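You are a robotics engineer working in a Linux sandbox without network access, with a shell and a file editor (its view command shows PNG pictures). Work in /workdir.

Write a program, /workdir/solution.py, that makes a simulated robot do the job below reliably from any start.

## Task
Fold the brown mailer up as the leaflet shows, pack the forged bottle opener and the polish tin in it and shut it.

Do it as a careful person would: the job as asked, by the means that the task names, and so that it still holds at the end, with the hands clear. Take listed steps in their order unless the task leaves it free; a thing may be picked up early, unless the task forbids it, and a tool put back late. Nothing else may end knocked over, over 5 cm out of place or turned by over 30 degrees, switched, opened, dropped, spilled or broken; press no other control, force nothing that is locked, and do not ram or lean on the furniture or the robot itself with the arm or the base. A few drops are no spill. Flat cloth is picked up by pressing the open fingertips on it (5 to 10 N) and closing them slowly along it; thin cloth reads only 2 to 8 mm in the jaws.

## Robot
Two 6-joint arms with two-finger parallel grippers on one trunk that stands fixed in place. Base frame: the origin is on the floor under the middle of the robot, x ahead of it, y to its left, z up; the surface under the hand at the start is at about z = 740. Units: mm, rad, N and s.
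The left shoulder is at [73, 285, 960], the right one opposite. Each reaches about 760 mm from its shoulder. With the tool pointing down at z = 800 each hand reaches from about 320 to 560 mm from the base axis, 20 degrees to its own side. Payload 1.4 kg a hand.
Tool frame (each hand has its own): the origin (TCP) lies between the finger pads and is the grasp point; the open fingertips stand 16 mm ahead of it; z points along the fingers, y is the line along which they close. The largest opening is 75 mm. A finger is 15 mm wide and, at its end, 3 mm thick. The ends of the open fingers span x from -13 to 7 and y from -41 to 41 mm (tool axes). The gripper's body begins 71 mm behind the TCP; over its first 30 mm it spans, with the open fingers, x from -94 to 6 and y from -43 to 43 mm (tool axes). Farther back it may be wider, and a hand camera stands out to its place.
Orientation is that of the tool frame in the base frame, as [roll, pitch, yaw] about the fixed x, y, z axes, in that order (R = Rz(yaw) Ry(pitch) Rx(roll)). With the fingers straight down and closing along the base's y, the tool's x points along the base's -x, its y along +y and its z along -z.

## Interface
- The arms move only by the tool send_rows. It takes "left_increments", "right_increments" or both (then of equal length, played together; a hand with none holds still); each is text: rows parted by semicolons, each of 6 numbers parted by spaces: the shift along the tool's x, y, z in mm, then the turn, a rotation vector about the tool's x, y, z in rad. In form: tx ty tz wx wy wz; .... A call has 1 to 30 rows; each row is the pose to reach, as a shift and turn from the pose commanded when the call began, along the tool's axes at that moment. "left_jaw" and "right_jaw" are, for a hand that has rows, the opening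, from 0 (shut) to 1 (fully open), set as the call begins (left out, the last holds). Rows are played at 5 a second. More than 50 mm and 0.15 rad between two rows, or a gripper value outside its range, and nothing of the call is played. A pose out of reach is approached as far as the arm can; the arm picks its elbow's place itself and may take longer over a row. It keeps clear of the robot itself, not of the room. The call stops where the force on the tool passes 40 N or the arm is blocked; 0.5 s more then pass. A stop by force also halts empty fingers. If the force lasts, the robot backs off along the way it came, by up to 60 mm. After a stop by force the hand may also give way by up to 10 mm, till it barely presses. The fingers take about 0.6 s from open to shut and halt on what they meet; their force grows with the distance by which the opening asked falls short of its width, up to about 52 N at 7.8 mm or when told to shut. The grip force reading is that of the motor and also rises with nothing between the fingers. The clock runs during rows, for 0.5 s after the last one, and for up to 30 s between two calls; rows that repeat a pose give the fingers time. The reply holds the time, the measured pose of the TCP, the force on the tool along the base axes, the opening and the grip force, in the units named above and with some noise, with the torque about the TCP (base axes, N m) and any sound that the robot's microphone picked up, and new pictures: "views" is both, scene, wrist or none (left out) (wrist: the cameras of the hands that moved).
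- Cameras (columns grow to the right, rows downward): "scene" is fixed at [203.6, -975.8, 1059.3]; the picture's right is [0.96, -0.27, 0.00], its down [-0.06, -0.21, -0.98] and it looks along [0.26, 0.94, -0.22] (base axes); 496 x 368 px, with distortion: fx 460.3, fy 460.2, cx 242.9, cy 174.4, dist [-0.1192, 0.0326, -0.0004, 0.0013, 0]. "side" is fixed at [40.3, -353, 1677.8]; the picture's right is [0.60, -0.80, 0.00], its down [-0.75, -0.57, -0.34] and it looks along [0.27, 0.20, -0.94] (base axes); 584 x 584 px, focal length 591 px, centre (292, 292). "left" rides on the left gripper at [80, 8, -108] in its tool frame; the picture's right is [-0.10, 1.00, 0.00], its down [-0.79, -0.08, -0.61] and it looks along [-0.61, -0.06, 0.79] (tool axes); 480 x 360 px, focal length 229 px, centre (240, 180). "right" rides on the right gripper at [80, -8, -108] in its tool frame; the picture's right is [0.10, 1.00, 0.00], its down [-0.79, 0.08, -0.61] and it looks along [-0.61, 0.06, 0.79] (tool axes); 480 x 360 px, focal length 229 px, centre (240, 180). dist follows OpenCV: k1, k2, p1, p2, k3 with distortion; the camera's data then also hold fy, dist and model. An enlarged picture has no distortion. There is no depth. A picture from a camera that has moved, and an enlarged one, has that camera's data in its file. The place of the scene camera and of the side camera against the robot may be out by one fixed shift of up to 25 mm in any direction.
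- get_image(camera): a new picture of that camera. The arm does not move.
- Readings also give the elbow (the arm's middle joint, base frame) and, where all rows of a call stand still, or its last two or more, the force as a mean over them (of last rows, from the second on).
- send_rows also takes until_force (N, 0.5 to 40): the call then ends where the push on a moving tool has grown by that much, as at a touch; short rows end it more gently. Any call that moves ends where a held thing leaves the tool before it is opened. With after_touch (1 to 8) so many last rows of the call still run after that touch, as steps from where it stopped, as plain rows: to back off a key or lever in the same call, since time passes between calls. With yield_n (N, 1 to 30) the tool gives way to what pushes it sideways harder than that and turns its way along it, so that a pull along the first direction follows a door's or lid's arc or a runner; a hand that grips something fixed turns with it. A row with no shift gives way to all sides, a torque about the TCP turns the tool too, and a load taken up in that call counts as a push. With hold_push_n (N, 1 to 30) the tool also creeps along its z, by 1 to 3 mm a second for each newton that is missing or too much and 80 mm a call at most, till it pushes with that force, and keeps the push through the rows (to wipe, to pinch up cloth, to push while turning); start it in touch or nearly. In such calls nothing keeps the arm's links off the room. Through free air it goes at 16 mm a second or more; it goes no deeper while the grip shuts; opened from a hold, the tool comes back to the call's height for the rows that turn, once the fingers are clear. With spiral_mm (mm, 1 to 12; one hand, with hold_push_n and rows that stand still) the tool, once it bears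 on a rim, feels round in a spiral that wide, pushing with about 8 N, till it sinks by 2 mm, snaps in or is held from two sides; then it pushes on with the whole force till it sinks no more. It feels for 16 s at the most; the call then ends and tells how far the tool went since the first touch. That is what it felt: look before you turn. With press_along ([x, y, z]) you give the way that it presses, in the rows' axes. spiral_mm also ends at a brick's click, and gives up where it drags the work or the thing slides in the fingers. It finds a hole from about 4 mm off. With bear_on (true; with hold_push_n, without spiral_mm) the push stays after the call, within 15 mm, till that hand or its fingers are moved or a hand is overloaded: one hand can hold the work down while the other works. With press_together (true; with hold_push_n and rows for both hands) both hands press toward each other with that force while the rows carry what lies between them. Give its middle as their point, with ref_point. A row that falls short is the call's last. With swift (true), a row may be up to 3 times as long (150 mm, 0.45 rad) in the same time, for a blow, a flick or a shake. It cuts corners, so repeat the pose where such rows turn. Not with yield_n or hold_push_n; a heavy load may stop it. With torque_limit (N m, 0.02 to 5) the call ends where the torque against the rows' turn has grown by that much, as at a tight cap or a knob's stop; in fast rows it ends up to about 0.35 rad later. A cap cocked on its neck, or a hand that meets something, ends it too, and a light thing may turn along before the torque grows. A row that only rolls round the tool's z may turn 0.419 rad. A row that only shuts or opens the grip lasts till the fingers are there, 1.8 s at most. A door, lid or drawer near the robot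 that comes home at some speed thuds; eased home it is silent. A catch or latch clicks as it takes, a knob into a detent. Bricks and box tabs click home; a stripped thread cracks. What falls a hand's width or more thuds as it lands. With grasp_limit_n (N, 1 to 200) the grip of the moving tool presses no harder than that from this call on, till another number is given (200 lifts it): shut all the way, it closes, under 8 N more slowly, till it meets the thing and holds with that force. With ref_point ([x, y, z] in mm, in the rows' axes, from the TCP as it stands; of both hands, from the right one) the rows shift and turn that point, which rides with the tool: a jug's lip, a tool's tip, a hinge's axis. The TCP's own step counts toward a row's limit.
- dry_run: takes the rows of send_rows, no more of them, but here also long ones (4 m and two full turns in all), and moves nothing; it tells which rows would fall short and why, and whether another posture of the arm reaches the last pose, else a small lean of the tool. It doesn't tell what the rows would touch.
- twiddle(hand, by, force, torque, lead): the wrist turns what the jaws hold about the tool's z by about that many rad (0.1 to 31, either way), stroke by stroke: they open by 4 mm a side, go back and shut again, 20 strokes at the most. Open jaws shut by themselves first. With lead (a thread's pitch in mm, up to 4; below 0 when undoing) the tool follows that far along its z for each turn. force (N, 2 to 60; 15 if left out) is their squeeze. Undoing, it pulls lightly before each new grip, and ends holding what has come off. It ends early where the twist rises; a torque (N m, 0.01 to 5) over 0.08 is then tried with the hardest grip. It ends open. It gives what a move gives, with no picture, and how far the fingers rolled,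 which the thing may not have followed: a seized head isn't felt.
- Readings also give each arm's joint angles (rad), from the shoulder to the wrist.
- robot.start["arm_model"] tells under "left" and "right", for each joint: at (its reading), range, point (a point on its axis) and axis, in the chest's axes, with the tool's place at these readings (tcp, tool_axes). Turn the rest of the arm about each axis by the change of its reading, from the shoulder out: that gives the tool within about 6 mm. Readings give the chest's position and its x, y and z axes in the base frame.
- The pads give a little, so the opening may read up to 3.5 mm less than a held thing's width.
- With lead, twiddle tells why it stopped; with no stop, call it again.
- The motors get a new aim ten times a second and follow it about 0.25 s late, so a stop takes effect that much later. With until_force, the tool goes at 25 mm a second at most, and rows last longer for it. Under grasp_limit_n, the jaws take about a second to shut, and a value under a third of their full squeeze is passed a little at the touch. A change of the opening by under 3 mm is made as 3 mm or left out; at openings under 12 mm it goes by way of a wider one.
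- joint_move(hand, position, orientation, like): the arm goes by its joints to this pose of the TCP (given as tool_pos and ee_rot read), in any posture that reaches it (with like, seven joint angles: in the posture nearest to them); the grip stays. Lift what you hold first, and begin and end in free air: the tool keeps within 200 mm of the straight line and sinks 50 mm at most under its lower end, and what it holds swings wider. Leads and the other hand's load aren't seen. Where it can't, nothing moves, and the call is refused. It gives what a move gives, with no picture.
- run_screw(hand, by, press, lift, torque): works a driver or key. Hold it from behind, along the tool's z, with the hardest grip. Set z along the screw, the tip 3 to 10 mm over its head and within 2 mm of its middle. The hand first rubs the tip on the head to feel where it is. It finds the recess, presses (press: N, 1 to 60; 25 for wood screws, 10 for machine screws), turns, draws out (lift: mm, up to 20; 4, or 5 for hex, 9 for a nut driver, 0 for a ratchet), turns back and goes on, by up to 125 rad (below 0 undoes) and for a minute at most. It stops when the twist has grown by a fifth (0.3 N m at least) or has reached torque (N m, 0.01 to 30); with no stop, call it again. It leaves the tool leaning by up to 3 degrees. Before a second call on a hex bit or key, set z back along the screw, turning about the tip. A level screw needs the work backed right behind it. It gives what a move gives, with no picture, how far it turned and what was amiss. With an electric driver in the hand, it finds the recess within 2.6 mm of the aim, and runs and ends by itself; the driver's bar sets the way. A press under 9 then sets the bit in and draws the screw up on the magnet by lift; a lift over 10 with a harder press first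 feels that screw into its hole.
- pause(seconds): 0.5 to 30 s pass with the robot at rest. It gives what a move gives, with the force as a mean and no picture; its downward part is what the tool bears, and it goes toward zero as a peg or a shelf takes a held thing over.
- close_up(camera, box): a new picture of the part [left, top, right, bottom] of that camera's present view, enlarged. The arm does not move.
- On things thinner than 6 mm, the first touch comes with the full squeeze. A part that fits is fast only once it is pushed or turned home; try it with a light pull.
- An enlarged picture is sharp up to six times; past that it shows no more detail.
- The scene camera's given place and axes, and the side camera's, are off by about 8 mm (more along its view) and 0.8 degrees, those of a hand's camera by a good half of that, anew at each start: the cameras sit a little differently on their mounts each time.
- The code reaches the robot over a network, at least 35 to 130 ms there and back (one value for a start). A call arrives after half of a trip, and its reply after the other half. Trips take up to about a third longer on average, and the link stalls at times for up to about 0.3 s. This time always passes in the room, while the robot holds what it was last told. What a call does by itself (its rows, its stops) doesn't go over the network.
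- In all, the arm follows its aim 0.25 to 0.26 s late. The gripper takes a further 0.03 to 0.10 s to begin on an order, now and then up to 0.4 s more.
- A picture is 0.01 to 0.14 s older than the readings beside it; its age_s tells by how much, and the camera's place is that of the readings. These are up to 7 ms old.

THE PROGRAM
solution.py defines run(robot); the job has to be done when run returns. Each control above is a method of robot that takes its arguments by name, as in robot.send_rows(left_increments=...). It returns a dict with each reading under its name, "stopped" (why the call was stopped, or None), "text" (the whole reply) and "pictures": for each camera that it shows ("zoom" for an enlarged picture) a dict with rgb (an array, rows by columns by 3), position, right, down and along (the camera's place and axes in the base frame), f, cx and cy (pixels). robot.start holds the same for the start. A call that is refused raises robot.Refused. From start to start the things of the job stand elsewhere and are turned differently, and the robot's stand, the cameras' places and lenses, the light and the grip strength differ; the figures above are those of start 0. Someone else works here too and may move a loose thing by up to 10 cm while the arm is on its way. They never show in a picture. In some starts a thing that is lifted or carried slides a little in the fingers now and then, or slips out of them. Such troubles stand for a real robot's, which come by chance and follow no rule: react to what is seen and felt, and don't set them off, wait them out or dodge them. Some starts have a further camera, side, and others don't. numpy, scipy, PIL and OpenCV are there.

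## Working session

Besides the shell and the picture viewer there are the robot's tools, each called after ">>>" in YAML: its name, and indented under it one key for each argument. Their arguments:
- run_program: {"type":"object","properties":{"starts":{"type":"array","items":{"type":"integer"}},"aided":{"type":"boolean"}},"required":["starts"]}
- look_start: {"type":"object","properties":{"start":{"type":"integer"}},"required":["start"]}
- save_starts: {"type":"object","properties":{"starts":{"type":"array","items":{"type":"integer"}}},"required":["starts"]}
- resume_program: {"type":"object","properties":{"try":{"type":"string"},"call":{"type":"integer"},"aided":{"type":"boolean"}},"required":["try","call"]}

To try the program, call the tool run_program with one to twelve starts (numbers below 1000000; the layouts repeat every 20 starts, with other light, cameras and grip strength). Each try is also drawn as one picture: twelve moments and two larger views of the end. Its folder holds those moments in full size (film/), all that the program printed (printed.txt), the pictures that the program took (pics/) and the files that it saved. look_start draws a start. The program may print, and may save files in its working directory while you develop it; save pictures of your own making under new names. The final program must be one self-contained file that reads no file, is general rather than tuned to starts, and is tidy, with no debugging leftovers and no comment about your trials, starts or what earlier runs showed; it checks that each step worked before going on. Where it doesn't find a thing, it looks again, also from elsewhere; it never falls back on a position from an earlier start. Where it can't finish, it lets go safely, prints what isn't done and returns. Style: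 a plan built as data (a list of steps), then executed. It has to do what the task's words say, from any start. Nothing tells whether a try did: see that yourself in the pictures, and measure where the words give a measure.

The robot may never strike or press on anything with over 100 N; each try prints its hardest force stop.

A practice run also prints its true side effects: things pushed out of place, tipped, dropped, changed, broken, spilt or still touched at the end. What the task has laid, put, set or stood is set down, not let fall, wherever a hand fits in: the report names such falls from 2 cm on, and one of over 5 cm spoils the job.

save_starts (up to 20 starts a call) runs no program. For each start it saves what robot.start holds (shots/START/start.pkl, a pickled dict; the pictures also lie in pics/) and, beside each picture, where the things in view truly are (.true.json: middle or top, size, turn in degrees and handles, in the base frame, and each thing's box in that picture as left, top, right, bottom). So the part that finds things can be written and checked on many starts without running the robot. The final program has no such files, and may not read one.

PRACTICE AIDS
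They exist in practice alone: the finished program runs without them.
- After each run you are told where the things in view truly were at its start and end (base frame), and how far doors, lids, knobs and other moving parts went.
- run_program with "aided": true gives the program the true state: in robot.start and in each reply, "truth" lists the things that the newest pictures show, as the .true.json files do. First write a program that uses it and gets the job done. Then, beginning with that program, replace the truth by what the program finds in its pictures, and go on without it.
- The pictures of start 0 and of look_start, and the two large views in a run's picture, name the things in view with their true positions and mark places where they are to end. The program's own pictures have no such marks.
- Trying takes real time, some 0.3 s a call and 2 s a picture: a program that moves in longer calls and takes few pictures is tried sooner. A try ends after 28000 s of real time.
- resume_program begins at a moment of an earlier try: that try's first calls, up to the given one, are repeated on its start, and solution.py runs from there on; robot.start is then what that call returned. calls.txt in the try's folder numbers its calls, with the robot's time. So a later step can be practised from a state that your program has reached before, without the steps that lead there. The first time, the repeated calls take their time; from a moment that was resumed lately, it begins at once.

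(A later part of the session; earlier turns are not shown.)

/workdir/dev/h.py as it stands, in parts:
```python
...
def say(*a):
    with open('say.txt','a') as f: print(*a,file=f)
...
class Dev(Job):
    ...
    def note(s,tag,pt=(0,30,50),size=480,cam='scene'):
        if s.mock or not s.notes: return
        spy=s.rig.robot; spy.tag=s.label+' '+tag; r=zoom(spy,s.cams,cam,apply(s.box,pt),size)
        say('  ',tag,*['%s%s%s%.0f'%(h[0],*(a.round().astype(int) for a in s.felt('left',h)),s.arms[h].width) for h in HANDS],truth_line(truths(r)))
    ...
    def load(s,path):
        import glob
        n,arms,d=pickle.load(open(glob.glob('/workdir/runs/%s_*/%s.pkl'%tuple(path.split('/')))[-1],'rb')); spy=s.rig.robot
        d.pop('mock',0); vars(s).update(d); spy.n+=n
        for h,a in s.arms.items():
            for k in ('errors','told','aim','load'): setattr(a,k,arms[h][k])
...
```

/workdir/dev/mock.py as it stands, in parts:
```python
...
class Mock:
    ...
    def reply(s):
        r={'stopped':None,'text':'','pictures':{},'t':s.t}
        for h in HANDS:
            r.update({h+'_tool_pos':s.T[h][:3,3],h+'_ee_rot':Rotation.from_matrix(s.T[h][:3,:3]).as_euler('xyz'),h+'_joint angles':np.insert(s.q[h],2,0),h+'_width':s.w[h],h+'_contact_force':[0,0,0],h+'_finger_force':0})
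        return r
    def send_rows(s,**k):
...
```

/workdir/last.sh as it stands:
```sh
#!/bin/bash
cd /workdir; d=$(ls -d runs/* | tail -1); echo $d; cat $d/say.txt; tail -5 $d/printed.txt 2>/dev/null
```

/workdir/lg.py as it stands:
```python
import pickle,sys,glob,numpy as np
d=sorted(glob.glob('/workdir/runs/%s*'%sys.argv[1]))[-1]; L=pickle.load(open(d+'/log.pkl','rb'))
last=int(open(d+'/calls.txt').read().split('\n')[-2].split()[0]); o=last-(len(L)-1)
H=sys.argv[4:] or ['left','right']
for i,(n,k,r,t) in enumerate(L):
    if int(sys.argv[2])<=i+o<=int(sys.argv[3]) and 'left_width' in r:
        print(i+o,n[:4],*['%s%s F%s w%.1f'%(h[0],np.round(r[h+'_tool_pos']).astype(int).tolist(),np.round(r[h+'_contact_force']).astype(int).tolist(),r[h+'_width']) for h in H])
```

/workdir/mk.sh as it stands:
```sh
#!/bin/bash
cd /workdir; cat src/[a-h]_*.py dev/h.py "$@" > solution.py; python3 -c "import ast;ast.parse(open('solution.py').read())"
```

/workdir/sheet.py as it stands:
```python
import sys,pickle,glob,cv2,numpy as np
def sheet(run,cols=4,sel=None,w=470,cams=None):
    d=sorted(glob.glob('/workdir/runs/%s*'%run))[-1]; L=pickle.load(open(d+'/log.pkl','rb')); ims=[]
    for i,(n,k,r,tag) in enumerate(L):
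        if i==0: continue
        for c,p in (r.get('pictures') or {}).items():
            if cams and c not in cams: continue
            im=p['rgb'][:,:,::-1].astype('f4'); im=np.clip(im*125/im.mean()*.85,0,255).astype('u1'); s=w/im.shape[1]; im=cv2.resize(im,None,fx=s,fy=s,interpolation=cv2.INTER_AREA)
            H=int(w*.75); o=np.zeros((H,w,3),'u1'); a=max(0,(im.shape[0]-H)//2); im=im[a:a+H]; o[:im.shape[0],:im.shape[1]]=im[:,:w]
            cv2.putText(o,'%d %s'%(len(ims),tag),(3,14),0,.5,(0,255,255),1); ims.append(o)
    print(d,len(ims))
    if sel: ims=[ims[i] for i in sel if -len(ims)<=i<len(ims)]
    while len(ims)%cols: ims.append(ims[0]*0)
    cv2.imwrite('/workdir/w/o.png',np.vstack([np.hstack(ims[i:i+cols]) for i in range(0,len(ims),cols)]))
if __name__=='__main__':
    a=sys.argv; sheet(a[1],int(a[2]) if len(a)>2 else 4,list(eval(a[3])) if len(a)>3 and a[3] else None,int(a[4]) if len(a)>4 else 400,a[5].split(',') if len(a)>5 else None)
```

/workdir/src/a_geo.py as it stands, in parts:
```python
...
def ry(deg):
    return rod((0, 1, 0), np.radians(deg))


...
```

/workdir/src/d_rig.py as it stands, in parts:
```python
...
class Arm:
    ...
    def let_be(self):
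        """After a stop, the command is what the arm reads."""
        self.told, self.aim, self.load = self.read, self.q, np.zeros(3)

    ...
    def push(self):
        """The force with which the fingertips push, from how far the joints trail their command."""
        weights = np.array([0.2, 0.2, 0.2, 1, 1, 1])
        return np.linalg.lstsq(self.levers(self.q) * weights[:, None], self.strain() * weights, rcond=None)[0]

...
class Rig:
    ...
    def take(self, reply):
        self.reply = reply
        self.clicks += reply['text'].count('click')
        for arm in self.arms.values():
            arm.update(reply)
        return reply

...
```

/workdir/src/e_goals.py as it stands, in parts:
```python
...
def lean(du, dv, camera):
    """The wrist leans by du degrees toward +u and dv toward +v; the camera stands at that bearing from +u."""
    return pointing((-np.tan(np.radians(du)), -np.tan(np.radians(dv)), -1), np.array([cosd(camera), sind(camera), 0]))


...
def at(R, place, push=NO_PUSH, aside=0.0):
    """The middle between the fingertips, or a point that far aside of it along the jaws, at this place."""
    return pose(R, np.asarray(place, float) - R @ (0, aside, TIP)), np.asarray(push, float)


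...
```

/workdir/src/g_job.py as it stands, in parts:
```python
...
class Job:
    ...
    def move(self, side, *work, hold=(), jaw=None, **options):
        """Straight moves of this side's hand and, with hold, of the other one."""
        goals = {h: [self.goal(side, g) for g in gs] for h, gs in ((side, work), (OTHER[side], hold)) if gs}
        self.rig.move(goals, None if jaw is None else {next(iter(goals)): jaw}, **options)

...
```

```bash
cd /workdir && ./last.sh
```

```text
runs/062_start4
== crease_front
   propped l[-45 -74  24][ 3  6 -9]50 r[ 95  32 110][ 0 -1  3]40 [416, -27, 750] -91 9 | back 46, Lback ear 89, Lrim 19, Rback ear 90, Rinner 26, Rrim 18
   pressed l[-49 -75  21][ 3  6 -2]50 r[ 4 13 10][  4  -2 -15]0 [419, -25, 741] -93 0 | back 45, front 18, Lback ear 89, Lrim 19, Rback ear 90, Rinner 26, Rrim 18
   over l[-46  -5  40][  2   7 -11]50 r[ 4 14 10][  5  -2 -14]0 [420, -25, 741] -93 0 | back 45, front 139, Lback ear 89, Lfront ear -8, Linner 23, Lrim 19, Rback ear 90, Rfront ear -8, Rrim 18
   held l[-46  -5  40][  1   6 -10]50 r[ 4 14 10][  5  -2 -14]0 [420, -25, 741] -94 0 | back 45, front 139, Lback ear 89, Lfront ear -10, Linner 23, Lrim 19, Rback ear 90, Rfront ear -10, Rrim 18
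look 179 t=409 [420, -25, 741] -94 0 | back 45, front 83, Lback ear 89, Linner 23, Lrim 19, Rback ear 90, Rinner 26, Rrim 18
checkpoint crease_front 179
== crease_front_ear l
   pinched l[-126  -42   38][ 1  0 -3]3 r[124   1   6][  1   0 -14]0 [420, -25, 742] -93 0 | back 45, front 87, Lback ear 89, Lfront ear 24, Linner 23, Lrim 19, Rback ear 90, Rinner 26, Rrim 18
   over l[-59 -45  37][ 0  0 -2]2 r[124   2   6][  1   0 -14]0 [420, -25, 741] -94 0 | back 45, front 88, Lback ear 89, Lfront ear 160, Linner 23, Lrim 19, Rback ear 90, Rinner 26, Rrim 18
look 196 t=456 [420, -25, 742] -94 0 | back 45, front 83, Lback ear 89, Lfront ear 95, Linner 23, Lrim 19, Rback ear 90, Rinner 26, Rrim 18
checkpoint crease_front_ear_l 196
== crease_front_ear r
   pinched l[-126    1    5][ -1   0 -14]0 r[131 -51  36][-1  1 -4]12 [420, -25, 741] -94 0 | back 45, front 86, Lback ear 89, Lfront ear 95, Linner 23, Lrim 19, Rback ear 90, Rfront ear 10, Rinner 26, Rrim 18
   over l[-126    1    6][  0   0 -14]0 r[ 59 -46  36][ 1  0 -2]2 [420, -25, 741] -94 0 | back 45, front 88, Lback ear 89, Lfront ear 95, Linner 23, Lrim 19, Rback ear 90, Rfront ear 160, Rinner 26, Rrim 18
look 213 t=503 [419, -25, 742] -94 0 | back 45, front 83, Lback ear 89, Lfront ear 95, Linner 23, Lrim 19, Rback ear 90, Rfront ear 95, Rinner 26, Rrim 18
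checkpoint crease_front_ear_r 213
== roll_first_side
   held l[-190  -29  190][0 0 0]75 r[90 24 27][  1  -2 -17]2 [419, -25, 742] -93 0 | back 88, front 84, Linner 23, Rback ear 91, Rfront ear 96, Rinner 26, Rrim 18
   80 l[-93  -4  75][ 2  2 -5]0 r[90 24 27][  1  -2 -17]2 [419, -25, 741] -93 0 | back 88, front 84, Lback ear 89, Lfront ear 95, Linner 31, Louter 80, Lrim 29, Rback ear 91, Rfront ear 96, Rinner 26, Rrim 18
   over l[-88  -5  47][-1 -2 -1]40 r[90 24 27][  1  -2 -17]2 [419, -25, 741] -93 0 | back 88, front 84, Lback ear 91, Lfront ear 95, Linner 46, Louter 90, Lrim 77, Rback ear 91, Rfront ear 96, Rinner 26, Rrim 18
  !! 227 stopped in row 3 (left hand): the held thing left the tool; the commanded pose is now the  []
   65 l[-85  -5  29][ 2  0 -3]21 r[94 21 24][0 0 0]2 [421, -25, 742] -93 1 | back 89, front 84, Lback ear 91, Lfront ear 90, Linner 70, Louter 90, Lrim 89, Rback ear 91, Rfront ear 96, Rinner 26, Rrim 18
   pinched l[-90  -6  29][1 1 0]9 r[95 21 24][0 0 0]2 [421, -27, 742] -93 0 | back 89, front 84, Lback ear 90, Lfront ear 90, Linner 111, Louter 90, Lrim 69, Rback ear 91, Rfront ear 96, Rinner 26, Rrim 18
   down l[-91  -1  27][  1   4 -22]9 r[95 20 23][0 0 0]2 [421, -27, 741] -93 0 | back 88, front 84, Lback ear 90, Lfront ear 90, Linner 109, Louter 90, Lrim 71, Rback ear 91, Rfront ear 96, Rinner 26, Rrim 18
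look 241 t=551 [417, -25, 741] -91 0 | back 45, front 83, Lback ear 89, Lfront ear 88, Linner 60, Louter 50, Lrim 45, Rback ear 92, Rfront ear 95, Rinner 26, Rrim 18
checkpoint roll_first_side 241
== roll_second_side
   80 l[-24 -12   7][ -1   0 -19]0 r[ 98 -15  62][-1 -1  7]0 [417, -25, 741] -91 0 | back 45, front 83, Lback ear 89, Lfront ear 88, Linner 60, Louter 50, Lrim 45, Rback ear 97, Rfront ear 96, Rinner 26, Router 91, Rrim 21
   over l[-25 -12   6][ -2  -1 -18]0 r[94 18 57][-2 -7 -3]40 [417, -25, 741] -91 0 | back 51, front 64, Lback ear 89, Lfront ear 88, Linner 60, Louter 50, Lrim 45, Rback ear 132, Rfront ear 157, Rinner 13, Router 111, Rrim 47
   65 l[-24 -12   6][ -2  -1 -18]0 r[68  7 38][ 1 -1 -5]24 [417, -25, 741] -91 0 | back 41, front 48, Lback ear 89, Lfront ear 88, Linner 60, Louter 50, Lrim 45, Rback ear 164, Rfront ear 165, Rinner 33, Router 120, Rrim 77
   pinched l[-24 -12   7][ -2  -1 -18]0 r[73  7 39][ 2  0 -3]13 [417, -25, 741] -91 0 | back 41, front 48, Lback ear 89, Lfront ear 88, Linner 59, Louter 50, Lrim 45, Rback ear 166, Rfront ear 168, Rinner -43, Router 120, Rrim 145
  !! 258 stopped in row 3 (right hand): the force on the tool passed its limit at 46 N (the reading []
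FAILED stopped in row 3 (right hand): the force on the tool passed its limit at 46 N (the readings are from after the stop); the commanded pose is now the measured one ["s.label=' '.join([f.__name__]+[str(x)[0] for x in a]); say('==',s.label); f(s,*a); s.look()", "roll(job, 'right')", 'job.move(side, finger((-95, 16), push=(0, -10)), step=4, rest=3)', 'self.rig.move(goals, None if jaw is None else {next(iter(goals)): jaw}, **options)', 'self.play({h: self.line(h, g, step, turn) for h, g in goals.items()}, jaws, **options)']
   failed l[-26 -14   4][0 0 0]0 r[74  5 33][0 0 0]13 [417, -25, 741] -91 0 | back 39, front 42, Lback ear 89, Lfront ear 88, Linner 59, Louter 50, Lrim 44, Rback ear 164, Rfront ear 165, Rinner -44, Router 124, Rrim 141
```

```bash
cd /workdir && python3 sheet.py 062 3 'range(9,15)' 520 zoom; python3 lg.py 062 219 240; grep -l click runs/*/say.txt
```

```text
/workdir/runs/062_start4 19
219 send l[419, 214, 816] F[0, 0, 2] w0.0 r[414, -114, 777] F[-3, -1, 24] w1.9
220 send l[416, 200, 770] F[-1, 1, 3] w0.0 r[414, -114, 777] F[-1, 0, 25] w1.9
221 send l[412, 66, 830] F[-2, 2, 2] w0.0 r[414, -114, 777] F[-2, 0, 24] w1.9
223 send l[413, 73, 828] F[2, -2, 2] w40.1 r[414, -114, 777] F[-1, -1, 24] w1.9
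224 send l[410, 63, 802] F[0, 1, 4] w40.1 r[414, -114, 777] F[-2, -1, 25] w1.9
226 send l[408, 54, 791] F[-1, 3, 4] w30.2 r[414, -114, 777] F[-3, -1, 24] w1.9
227 send l[411, 59, 786] F[0, 0, 1] w21.1 r[422, -112, 783] F[-1, 0, 5] w1.9
228 send l[410, 58, 783] F[-2, 4, 6] w21.1 r[421, -112, 783] F[0, -1, 6] w1.9
230 send l[411, 63, 785] F[3, 1, 0] w8.6 r[421, -113, 783] F[0, -1, 6] w1.9
232 send l[410, 66, 782] F[-2, 1, 13] w8.6 r[421, -113, 782] F[1, -1, 6] w1.9
233 send l[410, 67, 776] F[-7, 1, 28] w8.6 r[421, -113, 782] F[0, -1, 6] w1.9
235 send l[408, 65, 774] F[1, -2, 0] w29.8 r[421, -113, 783] F[0, 0, 6] w1.9
236 send l[370, 70, 855] F[0, 1, -2] w29.8 r[421, -112, 783] F[0, 0, 5] w1.9
237 send l[398, 171, 947] F[-1, 1, -1] w74.9 r[421, -112, 782] F[0, -1, 6] w1.9
238 send l[398, 171, 947] F[-2, 0, 0] w74.9 r[422, -113, 783] F[-3, -1, 6] w1.9
239 send l[398, 171, 947] F[-2, 0, 0] w74.9 r[423, -113, 784] F[-1, 0, 1] w30.0
240 send l[398, 171, 947] F[-2, 1, -1] w74.9 r[354, -108, 842] F[2, 2, -3] w30.0
runs/053_start4/say.txt
```

View /workdir/w/o.png

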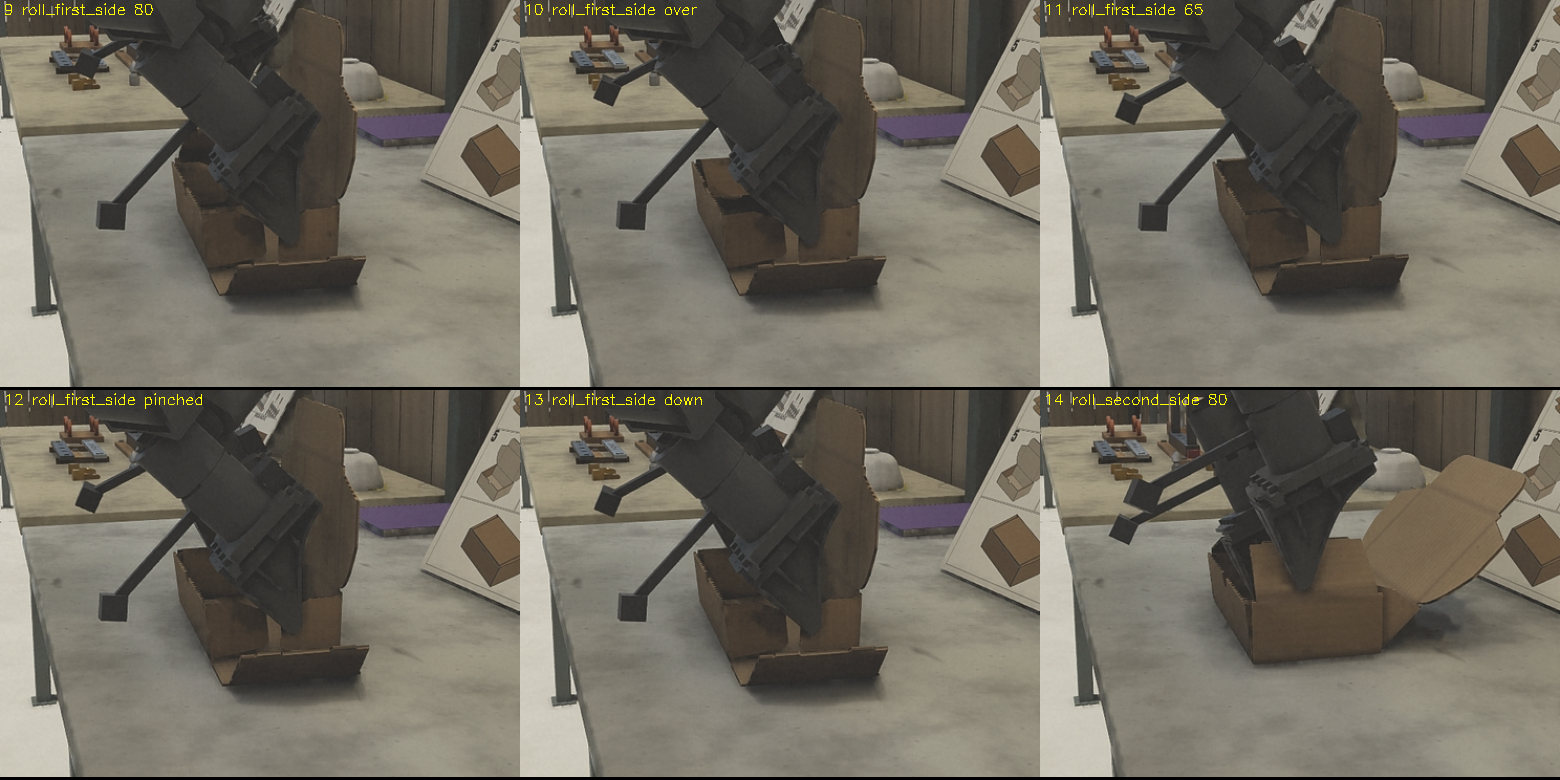

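```bash
cd /workdir && for r in 049 050 051 052 053; do echo "--- $r"; cut -c1-230 runs/${r}_*/say.txt; done; cat dev/x31.py
```

```text
--- 049
press right [-132.2   31.5    9.4] push [  2.6   0.8 -21.4] read [  0.2  -0.9 -23.4] 0.0
down l[-210.  -29.   11.][-2. -0.  2.] r[-132.   31.   10.][  3.   1. -21.] [348.0, -42.0, 742.0] yaw -95 tilt 0 | front 83, Lfront ear 95, Linner 8, Lwall top 4
under l[-179.  -26.   20.][-4. -0.  4.] r[-132.   31.   10.][  3.   1. -21.] [348.0, -42.0, 742.0] yaw -95 tilt 0 | front 83, Lfront ear 95, Linner 20, Lwall top 14
pinch l[-178.  -26.   22.][-4.  0.  4.] r[-133.   31.   10.][  3.   1. -21.] [348.0, -42.0, 742.0] yaw -95 tilt 0 | front 83, Lfront ear 95, Linner 26, Lwall top 18
70 l[-170.  -25.   31.][-4. -0.  9.] r[-132.   32.    9.][  2.   1. -22.] [347.0, -41.0, 742.0] yaw -96 tilt 0 | front 83, Lfront ear 95, Linner 26, Lwall top 39
105 l[-157.  -27.   37.][-1.  0.  8.] r[-132.   31.   10.][  2.   1. -22.] [347.0, -41.0, 743.0] yaw -96 tilt 1 | back 2, front 83, Lfront ear 95, Linner 23, Lwall top 62
off l[-208.  -29.   55.][-4.  0.  6.] r[-133.   31.   11.][  3.   1. -22.] [347.0, -41.0, 742.0] yaw -96 tilt 0 | front 83, Lfront ear 95, Linner 12, Lwall top 29
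press right [ 7.1 17.4  8.3] push [  2.6   0.4 -19.1] read [ -0.6  -1.9 -21.9] 0.0
ready l[-249.   -2.   81.][-1. -1.  3.] r[ 7. 17.  8.][  3.   0. -19.] [344.0, -52.0, 741.0] yaw -94 tilt 0 | front 83, Lfront ear 95, Linner 9, Lwall top 23, Rfront ear -13
checkpoint pried 126
110 l[-86.  -6.  42.][-1.  0.  0.] r[-4. 19.  9.][  3.   0. -19.] [344.0, -52.0, 741.0] yaw -94 tilt 0 | front 83, Lfront ear 95, Linner 10, Louter 7, Lwall top 28, Rfront ear -13
 left [-89.2  -1.1  25.2] push [ 1.6  0.6 -2.2] read [ 0.5 -0.4 -0.1] 2.4
pinched l[-89.  -1.  25.][ 2.  1. -2.] r[-4. 19.  9.][  3.   0. -19.] [344.0, -52.0, 741.0] yaw -94 tilt 0 | front 83, Lfront ear 94, Linner 10, Louter 7, Lwall top 28, Rfront ear -13
checkpoint pinched 136
down l[-93.   3.  23.][-1. -2. -2.] r[-3. 19.  9.][  3.   0. -19.] [344.0, -52.0, 741.0] yaw -94 tilt 0 | front 86, Lfront ear 88, Linner 10, Louter 7, Lwall top 28, Rfront ear -13
opened l[-96.  -1.  23.][-0. -1.  2.] r[-3. 19.  9.][  3.   0. -19.] [344.0, -52.0, 741.0] yaw -94 tilt 0 | front 86, Lfront ear 88, Linner 10, Louter 7, Lwall top 28, Rfront ear -13
checkpoint end 140
--- 050
45 l[-138.   -1.   73.][-1. -1.  3.] [344.0, -52.0, 741.0] yaw -94 tilt 0 | front 83, Lfront ear 95, Linner 22, Louter 24, Lwall top 60, Rfront ear -13
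80 l[-84.  -1.  84.][-0.  0. -0.] [344.0, -52.0, 741.0] yaw -94 tilt 0 | front 83, Lfront ear 95, Linner 10, Louter 6, Lwall top 31, Rfront ear -13
85 l[-98.  -3.  81.][-1.  0.  2.] [344.0, -52.0, 741.0] yaw -94 tilt 0 | front 83, Lfront ear 95, Linner 10, Louter 6, Lwall top 31, Rfront ear -13
110 l[-81.  -4.  47.][ 0.  1. -2.] [344.0, -52.0, 741.0] yaw -94 tilt 0 | front 83, Lfront ear 95, Linner 10, Louter 6, Lwall top 31, Rfront ear -13
checkpoint over 136
35 l[-74.  -3.  37.][-0. -0.  1.] [344.0, -52.0, 741.0] yaw -94 tilt 0 | front 83, Lfront ear 95, Linner 10, Louter 6, Lwall top 31, Rfront ear -13
50 l[-76.  -3.  32.][ 0.  1. -2.] [344.0, -52.0, 741.0] yaw -94 tilt 0 | front 83, Lfront ear 97, Linner 10, Louter 6, Lwall top 31, Rfront ear -13
65 l[-80.  -4.  28.][ 0.  1. -2.] [344.0, -52.0, 741.0] yaw -94 tilt 0 | front 83, Lfront ear 98, Linner 10, Louter 6, Lwall top 31, Rfront ear -13
 left [-89.7  -0.2  19.6] push [ 1.4 -0.2  0. ] read [ 1.7  0.9 -1.2] 2.4
pinched l[-90.  -0.  20.][ 1. -0.  0.] [344.0, -52.0, 741.0] yaw -94 tilt 0 | front 84, Lfront ear 93, Linner 10, Louter 6, Lwall top 31, Rfront ear -13
checkpoint pinched 144
down l[-92.   3.  19.][-2. -3. -2.] [344.0, -52.0, 741.0] yaw -94 tilt 0 | front 87, Lfront ear 89, Linner 10, Louter 6, Lwall top 31, Rfront ear -13
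opened l[-96.  -1.  18.][-0. -0.  2.] [344.0, -52.0, 741.0] yaw -94 tilt 0 | front 87, Lfront ear 89, Linner 10, Louter 6, Lwall top 31, Rfront ear -13
checkpoint end 148
--- 051
45 l[-137.   -1.   57.][-1. -1.  4.] [344.0, -52.0, 741.0] yaw -94 tilt 0 | front 83, Lfront ear 95, Linner 14, Louter 44, Lwall top 43, Rfront ear -13
80 l[-95.   1.  73.][ 1. -0. -0.] [344.0, -52.0, 741.0] yaw -94 tilt 0 | front 83, Lfront ear 95, Linner 14, Louter 80, Lwall top 43, Rfront ear -13
85 l[-101.    2.   74.][-0. -0.  1.] [344.0, -52.0, 741.0] yaw -94 tilt 0 | front 83, Lfront ear 95, Linner 16, Louter 88, Lwall top 44, Rfront ear -13
110 l[-81.   2.  50.][ 1. -0. -4.] [344.0, -52.0, 741.0] yaw -94 tilt 0 | front 83, Lfront ear 104, Linner 36, Louter 92, Lwall top 73, Rfront ear -13
checkpoint over 136
35 l[-80.   0.  40.][ 2. -0. -3.] [344.0, -52.0, 741.0] yaw -94 tilt 0 | front 83, Lfront ear 98, Linner 53, Louter 91, Lwall top 75, Rfront ear -13
50 l[-82.  -0.  33.][ 2. -0. -2.] [344.0, -52.0, 741.0] yaw -94 tilt 0 | front 84, Lfront ear 92, Linner 60, Louter 91, Lwall top 85, Rfront ear -13
65 l[-87.  -0.  28.][ 2. -0. -3.] [344.0, -52.0, 741.0] yaw -94 tilt 0 | front 84, Lfront ear 91, Linner 69, Louter 90, Lwall top 90, Rfront ear -13
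 left [-88.6   1.2  26.9] push [  3.7   3.3 -11.9] read [  2.1   3.2 -15.3] 19.7
pinched l[-89.   1.  27.][  4.   3. -12.] [344.0, -52.0, 741.0] yaw -94 tilt 0 | front 84, Lfront ear 91, Linner 71, Louter 90, Lwall top 90, Rfront ear -13
checkpoint pinched 144
down l[-86.   5.  27.][ -1.   1. -13.] [344.0, -52.0, 741.0] yaw -94 tilt 0 | front 84, Lfront ear 91, Linner 71, Louter 90, Lwall top 90, Rfront ear -13
opened l[-89.   1.  21.][-1.  0. -0.] [344.0, -52.0, 741.0] yaw -94 tilt 0 | front 84, Lfront ear 89, Linner 67, Louter 88, Lwall top 90, Rfront ear -13
checkpoint end 148
--- 052
neutral l[-88.   1.  28.][ 0.  0. -1.] [344.0, -52.0, 741.0] yaw -94 tilt 0 | front 84, Lfront ear 91, Linner 78, Louter 90, Lwall top 84, Rfront ear -13
   width 18.2 11.5
up4 l[-89.  -1.  28.][1. 1. 1.] [344.0, -52.0, 741.0] yaw -94 tilt 0 | front 84, Lfront ear 91, Linner 87, Louter 90, Lwall top 79, Rfront ear -13
   width 16.6 10.7
30N l[-93.   0.  28.][ 1.  1. -1.] [344.0, -52.0, 741.0] yaw -94 tilt 0 | front 84, Lfront ear 90, Linner 111, Louter 90, Lwall top 69, Rfront ear -13
   width 8.9 26.5
down l[-92.   3.  29.][  1.  -0. -10.] [344.0, -52.0, 741.0] yaw -94 tilt 0 | front 84, Lfront ear 90, Linner 110, Louter 90, Lwall top 70, Rfront ear -13
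   width 8.6 26.4
checkpoint down 152
opened l[-92.   0.  24.][-1.  0. -0.] [344.0, -52.0, 741.0] yaw -94 tilt 0 | front 84, Lfront ear 89, Linner 87, Louter 88, Lwall top 68, Rfront ear -13
   width 39.8 0.4
checkpoint end 154
--- 053
  ~~ 153 heard: click, click
12N l[-92.   4.  28.][-1. -1. -8.] [344.0, -52.0, 741.0] yaw -94 tilt 0 | front 88, Lfront ear 90, Linner 100, Louter 90, Lwall top 80, Rfront ear -13
   width 9.1 13.6
drag l[-91.   6.  13.][-1. -2. -9.] [344.0, -52.0, 741.0] yaw -94 tilt 0 | front 88, Lfront ear 90, Linner 98, Louter 90, Lwall top 83, Rfront ear -13
   width 9.1 13.4
6N l[-91.   5.   9.][-1. -1. -6.] [344.0, -52.0, 741.0] yaw -94 tilt 0 | front 88, Lfront ear 90, Linner 98, Louter 90, Lwall top 83, Rfront ear -13
   width 9.4 6.6
3N l[-91.   5.   9.][-1. -1. -6.] [344.0, -52.0, 741.0] yaw -94 tilt 0 | front 88, Lfront ear 90, Linner 98, Louter 90, Lwall top 83, Rfront ear -13
   width 9.4 7.0
checkpoint loose 160
slid l[-88. -22.  11.][-4. -5. 13.] [331.0, -55.0, 741.0] yaw -88 tilt 0 | front 88, Lfront ear 90, Linner 98, Louter 90, Lwall top 83, Rfront ear -13
   width 10.3 7.8
press right [ 7.4 16.1  7.4] push [ 0.9  0.1 -0.5] read [-0.6  2.1 -0.4] 0.0
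above l[-98.  -5.  12.][-1. -1.  4.] [318.0, -51.0, 742.0] yaw -93 tilt 0 | front 88, Lback ear 1, Lfront ear 90, Linner 98, Llid wing 1, Louter 90, Lwall top 83, Rfront ear -13
   width 9.4 2.2
press 5 l[-94.  -0.  12.][-1. -1.  4.] [317.0, -50.0, 742.0] yaw -93 tilt 0 | front 88, Lback ear 1, Lfront ear 90, Linner 98, Llid wing 1, Louter 90, Lwall top 83, Rfront ear -13
   width 9.4 2.7
 right [-93.1  42.   59.9] push [ 1.1 -0.  -4.7] read [-0.4  1.  -5.8] 0.0
press 10 l[-93.  -0.  12.][-1. -1.  4.] [317.0, -50.0, 741.0] yaw -93 tilt 0 | front 88, Lback ear 1, Lfront ear 90, Linner 98, Llid wing 1, Louter 90, Lwall top 83, Rfront ear -13
   width 9.4 2.8
 right [-93.2  42.   61.7] push [  0.9  -0.6 -10.5] read [  0.9  -1.  -10.6] 0.0
press 18 l[-93.  -0.  12.][-1. -1.  4.] [317.0, -50.0, 741.0] yaw -93 tilt 0 | front 88, Lback ear 1, Lfront ear 90, Linner 92, Llid wing 1, Louter 90, Lwall top 89, Rfront ear -13
   width 9.6 3.0
 right [-93.7  41.2  62.1] push [  1.7   0.1 -17.8] read [  2.   -2.9 -17.3] 0.0
  !! 173 None ["left hand out of reach, approached as far as the arm can: row 1 (row 1: the arm would meet the robot's body; short by 10.0 mm and 0.0 rad)"]
opened l[-94.  -5.  13.][ 0.  0. -0.] [317.0, -50.0, 741.0] yaw -93 tilt 0 | front 88, Lback ear 1, Lfront ear 90, Linner 88, Llid wing 1, Louter 90, Lwall top 92, Rfront ear -13
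   width 39.6 0.1
off l[-91.  -2.  14.][-1. -1.  1.] [323.0, -64.0, 753.0] yaw -96 tilt 10 | front 88, Lback ear 1, Lfront ear 90, Linner 88, Llid wing 1, Louter 89, Lwall top 91, Router 1
   width 39.6 0.1
checkpoint end 176
def run(robot):
    x=X(robot,'/workdir/runs/052_start4/down.pkl'); rig=x.rig
    try:
        def S(t): x.snap(t,(-95,0,10),120,hands=['left']); say('   width',rig.arms['left'].width,rig.reply['left_finger_force'])
        def G(p,du,W,f=(0,0),V=0,dv=-25):
            R=ry(du)@lean(0,dv,270); s=np.sign(R[0,1]); c=np.array([0,s*W/2,16])
            return (x.B@pose(R,np.array([p[0],V,p[1]])-R@c),x.B[:3,:3]@np.array([f[0],0,f[1]]))
        rig.move('left',G((-95,26),0,0,(0,-8)),jaw=0,rest=6,grasp_limit_n=12); S('12N')
        rig.move('left',G((-95,10),0,0,(0,-10)),rest=4,step=4); S('drag')
        rig.move('left',G((-95,6),0,0,(0,-6)),jaw=0,rest=6,grasp_limit_n=6); S('6N')
        rig.move('left',G((-95,6),0,0,(0,-6)),jaw=0,rest=6,grasp_limit_n=3); S('3N')
        x.keep('loose'); rig.move('left',G((-95,14),0,0,V=-28),jaw=0,rest=6,grasp_limit_n=6,step=6); S('slid')
        RH=lean(40,20,-60); RP=lean(45,32,-75)
        x.press('right',RH,10,18,(0,0,0)); x.path('right',RH,(10,18,70),step=15); x.path('right',RP,(-40,38,85),(-92,40,68),step=15); S('above')
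        for f in (5,10,18):
            x.path('right',RP,(-91,40,56,0,0,-f),step=5,rest=3); S('press %d'%f); x.st('right')
        rig.move('left',G((-95,14),0,0,V=-28),jaw=40,rest=8,grasp_limit_n=200); S('opened')
        x.path('right',RP,(-92,40,57),(-75,45,75),step=10); S('off')
    finally: x.keep('end'); x.spy.save()
```

```bash
cd /workdir && python3 - <<'E'
import pickle
for run,a,b in(('062_start4',68,79),('053_start4',0,6)):
  L=pickle.load(open('/workdir/runs/%s/log.pkl'%run,'rb'))
  for i,(n,k,r,t) in enumerate(L):
    if n=='send_rows' and a<=i<=b: print(i,{x:y for x,y in k.items() if 'incr' not in x},len(k['left_increments'].split(';')),r['left_finger_force'],r['left_width'],r['left_contact_force'],r['left_tool_pos'],r['stopped'])
E
```

```text
69 {'left_jaw': np.float64(0.4039489113564728)} 4 2.2 30.2 [-1.3, 3.0, 4.3] [408.4, 53.8, 790.7] None
70 {'left_jaw': np.float64(0.2956441634534468)} 3 2.4 21.1 [-0.1, -0.2, 1.1] [410.6, 59.4, 786.4] stopped in row 3 (left hand): the held thing left the tool; the commanded pose is now the measured one
71 {'left_jaw': np.float64(0.2956441634534468)} 1 2.9 21.1 [-1.6, 3.8, 5.5] [409.6, 58.2, 783.4] None
73 {'grasp_limit_n': 30, 'left_jaw': 0.0} 10 32.3 8.6 [2.7, 0.9, -0.2] [410.6, 62.6, 785.1] None
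75 {'grasp_limit_n': 12, 'left_jaw': 0.0} 8 31.8 8.6 [-1.8, 0.8, 13.2] [410.2, 65.5, 782.2] None
76 {} 6 32.5 8.6 [-6.6, 1.0, 28.5] [409.5, 67.2, 776.0] None
78 {'grasp_limit_n': 200, 'left_jaw': 0.4} 6 0.5 29.8 [0.6, -1.5, -0.1] [407.8, 64.9, 774.1] None
79 {} 4 0.0 29.8 [-0.2, 0.7, -1.7] [370.0, 69.6, 855.3] None
1 {'grasp_limit_n': 12, 'left_jaw': 0.0} 7 13.6 9.1 [0.4, 0.0, 14.1] [340.5, 38.9, 781.1] None
3 {} 8 13.4 9.1 [-2.4, 1.3, 14.8] [341.8, 39.2, 765.0] None
5 {'grasp_limit_n': 6, 'left_jaw': 0.0} 7 6.6 9.4 [-0.6, 1.2, 8.2] [341.7, 38.2, 761.9] None
```

```bash
cd /workdir && python3 - <<'E'
import pickle,glob
for d in sorted(glob.glob('runs/0[2-6]*')):
  try: L=pickle.load(open(d+'/log.pkl','rb'))
  except Exception: continue
  prev=None
  for i,(n,k,r,t) in enumerate(L):
    if n=='send_rows' and prev and 'grasp_limit_n' in k and k['grasp_limit_n']<200:
      for h in ('left','right'):
        if h+'_increments' in k and prev[h+'_finger_force']>5: print(d[5:8],i,h,k['grasp_limit_n'],k.get(h+'_jaw'),len(k[h+'_increments'].split(';')),prev[h+'_finger_force'],'->',r[h+'_finger_force'],prev[h+'_width'],'->',r[h+'_width'],'dt %.1f'%(r['t']-prev['t']))
    if 'left_finger_force' in r: prev=r
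L=pickle.load(open('runs/062_start4/log.pkl','rb'))
print(L[75][2]['text'][:900])
E
```

```text
032 18 left 30 0.0 9 11.8 -> 30.3 22.8 -> 8.9 dt 2.5
033 13 left 6 0.0 11 28.2 -> 28.6 8.4 -> 8.4 dt 2.9
045 55 left 15 0.0 9 5.1 -> 9.4 21.1 -> 12.0 dt 2.4
046 24 left 40 0.0 7 15.8 -> 37.1 8.9 -> 8.4 dt 2.0
052 5 left 30 0.0 7 10.7 -> 26.5 16.6 -> 8.9 dt 2.0
053 1 left 12 0.0 7 26.7 -> 13.6 8.6 -> 9.1 dt 2.0
053 5 left 6 0.0 7 13.4 -> 6.6 9.1 -> 9.4 dt 2.0
053 7 left 3 0.0 7 6.6 -> 7.0 9.4 -> 9.4 dt 2.0
053 9 left 6 0.0 11 7.0 -> 7.8 9.4 -> 10.3 dt 2.8
056 123 left 10 0.0 5 56.7 -> 12.0 2.2 -> 2.6 dt 1.6
056 123 right 10 0.0 5 57.3 -> 11.6 1.9 -> 2.6 dt 1.6
057 102 left 10 0.0 6 57.3 -> 11.7 1.9 -> 2.6 dt 1.8
057 102 right 10 0.0 6 56.9 -> 11.4 1.9 -> 2.6 dt 1.8
058 5 left 10 0.0 6 57.0 -> 11.6 1.9 -> 2.6 dt 1.8
058 5 right 10 0.0 6 56.7 -> 10.8 1.9 -> 2.6 dt 1.8
060 76 left 12 0.0 8 39.9 -> 39.3 8.2 -> 8.2 dt 2.2
060 99 right 30 0.0 10 25.5 -> 26.9 24.2 -> 23.5 dt 2.6
060 101 right 12 0.0 8 26.9 -> 14.0 23.5 -> 24.0 dt 2.3
062 75 left 12 0.0 8 32.3 -> 31.8 8.6 -> 8.6 dt 2.2
062 98 right 30 0.0 10 22.3 -> 23.5 24.0 -> 13.2 dt 2.7
062 100 right 12 0.0 8 23.5 -> 13.9 13.2 -> 12.7 dt 2.2
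t: 535.3
left_tool_pos: [410.2, 65.5, 782.2]
left_ee_rot: [-3.059, 0.463, -3.103]
left_contact_force: [-1.8, 0.8, 13.2]
left_mean force: [-1.27, 0.96, 14.14]
left_moment: [0.09, 0.13, 0.1]
left_width: 8.6
left_finger_force: 31.8
left_joint angles: [0.614, 0.574, 0.0, 1.944, 0.199, 1.777, 0.59]
left_elbow: [194.1, 206.1, 1182.0]
right_tool_pos: [420.8, -112.9, 782.5]
right_ee_rot: [3.112, 0.85, 3.019]
right_contact_force: [1.0, -0.6, 6.3]
right_mean force: [0.45, -0.54, 6.42]
right_moment: [-0.04, 0.69, -0.18]
right_width: 1.9
right_finger_force: 57.0
right_joint angles: [0.632, 0.487, 0.0, 2.321, -0.377, 2.087, 0.546]
right_elbow: [175.9, -214.9, 1193.1]
left joints allow a turn about the tool's z of: [1.222, -1.396]
chest position: [-0.3, 0.0, 960.0]
chest axes: [[1.0, 0.0, 0.0002], [0.0, 1.0, 0.0], [-0.0002, 0.0, 1.0]]
```

```bash
cd /workdir && cat > solution.py <<'E'
def run(robot):
    z='; '.join(['0 0 0 0 0 0']*7)
    with open('say.txt','w') as f:
        for lim,jaw in ((20,0),(10,0),(200,0),(10,0),(30,0),(12,0),(200,0),(15,0),(6,0),(200,0),(200,7.5/75),(200,0),(200,6/75),(35,0),(35,7.5/75)):
            r=robot.send_rows(left_increments=z,left_jaw=jaw,grasp_limit_n=lim)
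            print(lim,round(jaw*75,1),r['left_finger_force'],r['left_width'],[x for x in r['text'].split('\n') if 'heard' in x],r['stopped'],file=f)
E
```

```text
(no output)
```

>>> resume_program:
  try: "062_start4"
  call: 230
  aided: true

```text
start 4: the program ran to its end; ended at 562 s after 15 calls; force stops 0; side effects: wares box right front ear is still touched; wares box right back ear is still touched; wares box left side is still touched; wares box left inner is still touched; picture: runs/063_start4/film.png
truly, at the start (base frame, mm): brown mailer middle [350.0, -43.0, 741.0], turned -95.0 degrees; forged bottle opener middle [582.0, -356.0, 750.0], turned -98.0 degrees; brown mailer inside top [354.0, -43.0, 743.0], turned -95.0 degrees; polish tin middle [524.0, 154.0, 750.0], turned -44.0 degrees; brown mailer left inner wall middle [365.0, 141.0, 741.0], turned to 0.0 degrees (shut 90.0, open 0.0); brown mailer right inner wall middle [335.0, -227.0, 741.0], turned to 0.0 degrees (shut 90.0, open 0.0); brown mailer left wall top middle [362.0, 111.0, 741.0], turned to 0.0 degrees (shut 90.0, open 0.0); brown mailer right wall top middle [337.0, -197.0, 741.0], turned to 0.0 degrees (shut 90.0, open 0.0); brown mailer left front ear middle [278.0, 83.0, 741.0], turned to -0.0 degrees (shut 90.0, open 0.0); brown mailer left outer wall middle [360.0, 82.0, 741.0], turned to -0.0 degrees (shut 90.0, open 0.0); brown mailer right front ear middle [259.0, -156.0, 741.0], turned to -0.0 degrees (shut 90.0, open 0.0); brown mailer right outer wall middle [340.0, -168.0, 741.0], turned to -0.0 degrees (shut 90.0, open 0.0); brown mailer left back ear middle [441.0, 70.0, 741.0], turned to 0.0 degrees (shut 90.0, open 0.0)
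truly, at the end (base frame, mm): brown mailer middle [421.0, -27.0, 742.0], turned -93.0 degrees; forged bottle opener middle [582.0, -356.0, 750.0], turned -98.0 degrees; brown mailer inside top [425.0, -27.0, 743.0], turned -93.0 degrees; polish tin middle [524.0, 154.0, 750.0], turned -44.0 degrees; brown mailer left wall top middle [426.0, 67.0, 796.0], turned to 68.8 degrees (shut 90.0, open 0.0); brown mailer left inner wall middle [426.0, 65.0, 771.0], turned to 111.2 degrees (shut 90.0, open 0.0); brown mailer left outer wall middle [426.0, 71.0, 769.0], turned to 90.4 degrees (shut 90.0, open 0.0); brown mailer right back ear middle [448.0, -123.0, 768.0], turned to 91.5 degrees (shut 90.0, open 0.0); brown mailer left front ear middle [391.0, 70.0, 769.0], turned to 89.8 degrees (shut 90.0, open 0.0); brown mailer right front ear middle [381.0, -117.0, 769.0], turned to 96.3 degrees (shut 90.0, open 0.0); brown mailer right outer wall middle [414.0, -152.0, 742.0], turned to 0.4 degrees (shut 90.0, open 0.0); brown mailer left back ear middle [458.0, 66.0, 768.0], turned to 89.8 degrees (shut 90.0, open 0.0); brown mailer right wall top middle [413.0, -182.0, 743.0], turned to 18.1 degrees (shut 90.0, open 0.0); brown mailer right inner wall middle [412.0, -203.0, 762.0], turned to 25.5 degrees (shut 90.0, open 0.0); brown mailer right lid wing middle [475.0, -136.0, 851.0], turned to 0.2 degrees (shut 90.0, open 0.0); brown mailer left lid wing middle [486.0, 76.0, 851.0], turned to 0.2 degrees (shut 90.0, open 0.0)
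truly, parts that move: brown mailer left inner wall turns from 90 (shut) to 0 (open) degrees: 0 at the start, 0 to 111.2 on the way, 111.2 at the end; brown mailer right inner wall turns from 90 (shut) to 0 (open) degrees: 0 at the start, 0 to 25.7 on the way, 25.5 at the end; brown mailer left wall top turns from 90 (shut) to 0 (open) degrees: 0 at the start, 0 to 89 on the way, 68.8 at the end; brown mailer right wall top turns from 90 (shut) to 0 (open) degrees: 0 at the start, 0 to 18.3 on the way, 18.1 at the end; brown mailer left front ear turns from 90 (shut) to 0 (open) degrees: -0 at the start, -9.8 to 160 on the way, 89.8 at the end; brown mailer left outer wall turns from 90 (shut) to 0 (open) degrees: -0 at the start, -0.1 to 90.5 on the way, 90.4 at the end; brown mailer right front ear turns from 90 (shut) to 0 (open) degrees: -0 at the start, -9.8 to 160.2 on the way, 96.3 at the end; brown mailer right outer wall turns from 90 (shut) to 0 (open) degrees: -0 at the start, -0.1 to 1.6 on the way, 0.4 at the end
```

```bash
cd /workdir && ./last.sh
```

```text
runs/063_start4
20 0 31.7 8.6 [] None
10 0 31.8 8.6 [] None
200 0 32.1 8.6 [] None
10 0 32.0 8.6 [] None
30 0 32.2 8.6 [] None
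12 0 32.1 8.6 [] None
200 0 32.1 8.6 [] None
15 0 32.1 8.6 [] None
6 0 32.3 8.6 [] None
200 0 31.8 8.6 [] None
200 7.5 32.6 8.6 [] None
200 0 32.2 8.6 [] None
200 6.0 32.7 8.6 [] None
35 0 32.4 8.6 [] None
35 7.5 32.7 8.6 [] None
```

```bash
cd /workdir && python3 - <<'E'
import pickle,glob
for run,a,b in(('032',10,22),('033',0,16),('058',2,11),('060',68,80),('046',18,28),('052',0,9)):
  L=pickle.load(open(glob.glob('/workdir/runs/%s*/log.pkl'%run)[0],'rb')); print(run)
  for i,(n,k,r,t) in enumerate(L):
    if n=='send_rows' and a<=i<=b: print(' ',i,{x[:7]:(round(float(y),2) if not isinstance(y,str) else len(y.split(';'))) for x,y in k.items()},r['left_finger_force'],r['left_width'],'|',r['right_finger_force'],r['right_width'],(r['stopped'] or '')[25:60])
E
```

```text
032
  12 {'left_in': 3, 'left_ja': 0.41} 3.1 29.0 | 42.8 0.0 
  15 {'left_in': 2, 'left_ja': 0.32} 11.8 22.8 | 43.1 0.0 nd): the held thing left the tool; 
  18 {'grasp_l': 30.0, 'left_in': 9, 'left_ja': 0.0} 30.3 8.9 | 44.0 0.0 
  21 {'left_in': 7, 'left_ja': 0.33} 0.8 24.7 | 43.4 0.0 
033
  1 {'left_in': 6} 27.7 8.4 | 43.4 0.0 
  4 {'left_in': 6} 28.1 8.4 | 43.4 0.0 
  7 {'left_in': 6} 28.3 8.4 | 43.6 0.0 
  10 {'left_in': 6} 28.2 8.4 | 43.7 0.0 
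  13 {'grasp_l': 6.0, 'left_in': 11, 'left_ja': 0.0} 28.6 8.4 | 42.5 0.0 
  16 {'left_in': 9, 'left_ja': 0.33} 0.1 24.7 | 43.5 0.0 
058
  2 {'left_in': 9, 'right_i': 9} 0.0 43.9 | 0.1 43.9 
  3 {'left_in': 7, 'left_ja': 0.0, 'right_i': 7, 'right_j': 0.0} 57.3 1.9 | 57.2 1.9 
  4 {'left_in': 21, 'right_i': 21} 57.0 1.9 | 56.7 1.9 
  5 {'grasp_l': 10.0, 'left_in': 6, 'left_ja': 0.0, 'right_i': 6, 'right_j': 0.0} 11.6 2.6 | 10.8 2.6 
  6 {'left_in': 8, 'right_i': 8} 12.0 2.6 | 11.0 2.6 
  7 {'grasp_l': 200.0, 'left_in': 4, 'left_ja': 0.0, 'right_i': 4, 'right_j': 0.0} 57.2 2.2 | 56.9 2.2 
  10 {'left_in': 12, 'right_i': 12} 56.7 1.9 | 56.7 2.2 
060
  68 {'left_in': 8} 0.4 40.1 | 57.2 1.9 
  70 {'left_in': 4, 'left_ja': 0.4} 1.6 30.2 | 56.8 1.9 nd): the held thing left the tool; 
  71 {'left_in': 1, 'left_ja': 0.4} 1.5 30.5 | 56.7 1.9 
  72 {'left_in': 3, 'left_ja': 0.3} 1.9 20.6 | 56.8 1.9 
  74 {'grasp_l': 30.0, 'left_in': 10, 'left_ja': 0.0} 39.9 8.2 | 57.2 1.9 
  76 {'grasp_l': 12.0, 'left_in': 8, 'left_ja': 0.0} 39.3 8.2 | 57.1 1.9 
  77 {'left_in': 6} 40.1 8.2 | 57.0 1.9 
  79 {'grasp_l': 200.0, 'left_in': 6, 'left_ja': 0.4} 0.4 30.2 | 57.0 1.9 
  80 {'left_in': 4} 0.1 30.2 | 56.7 1.9 
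046
  18 {'right_i': 4} 14.9 8.6 | 43.3 0.0 
  20 {'right_i': 5} 15.9 8.9 | 42.6 0.0 
  22 {'right_i': 5} 15.8 8.9 | 42.6 0.0 
  24 {'grasp_l': 40.0, 'left_in': 7, 'left_ja': 0.0} 37.1 8.4 | 42.7 0.0 
  26 {'left_in': 9, 'left_ja': 0.4} 0.4 30.2 | 43.4 0.0 
  28 {'right_i': 10} 0.3 30.2 | 43.3 0.0 
052
  1 {'left_in': 4} 11.5 18.2 | 43.3 0.0 
  3 {'left_in': 4} 10.7 16.6 | 43.6 0.0 
  5 {'grasp_l': 30.0, 'left_in': 7, 'left_ja': 0.0} 26.5 8.9 | 43.2 0.0 
  7 {'left_in': 5} 26.4 8.6 | 43.6 0.0 
  9 {'left_in': 10, 'left_ja': 0.53} 0.4 39.8 | 43.4 0.0 
```

```bash
cd /workdir && cat > dev/z1.py <<'E'
def main(job):
    job.load('062/crease_front_ear_r'); side='left'; v=-6; spy=job.rig.robot
    old=pickle.load(open('/workdir/runs/062_start4/log.pkl','rb'))
    for h,a in job.arms.items(): a.let_be()
    job.arms['left'].told=job.arms['left'].told
    def finger(place, du=0, width=0, push=(0, 0)):
        R = ry(du) @ lean(0, -27, 270)
        return at(R, (place[0], v, place[-1]), (push[0], 0, push[1]), np.sign(R[0, 1]) * width / 2)
    job.rig.take(spy.send_rows(left_increments='0 0 0 0 0 0'))
    def S(t): job.note(t); say('     F',job.rig.reply['left_finger_force'],job.arms['left'].width)
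    job.move(side, finger((-92, 28), push=(1, 2)), jaw=0, rest=6, grasp_limit_n=200); S('200')
    job.move(side, finger((-95, 26), push=(0, -6)), jaw=0, rest=6, grasp_limit_n=10); S('10')
    job.move(side, finger((-95, 16), push=(0, -10)), step=4, rest=3); S('drag')
    job.move(side, finger((-95, 26)), jaw=14, rest=4, grasp_limit_n=200); S('14mm')
    job.move(side, finger((-95, 20)), jaw=30, rest=4, grasp_limit_n=200); S('open')
E
./mk.sh dev/z1.py
```

```text
(no output)
```

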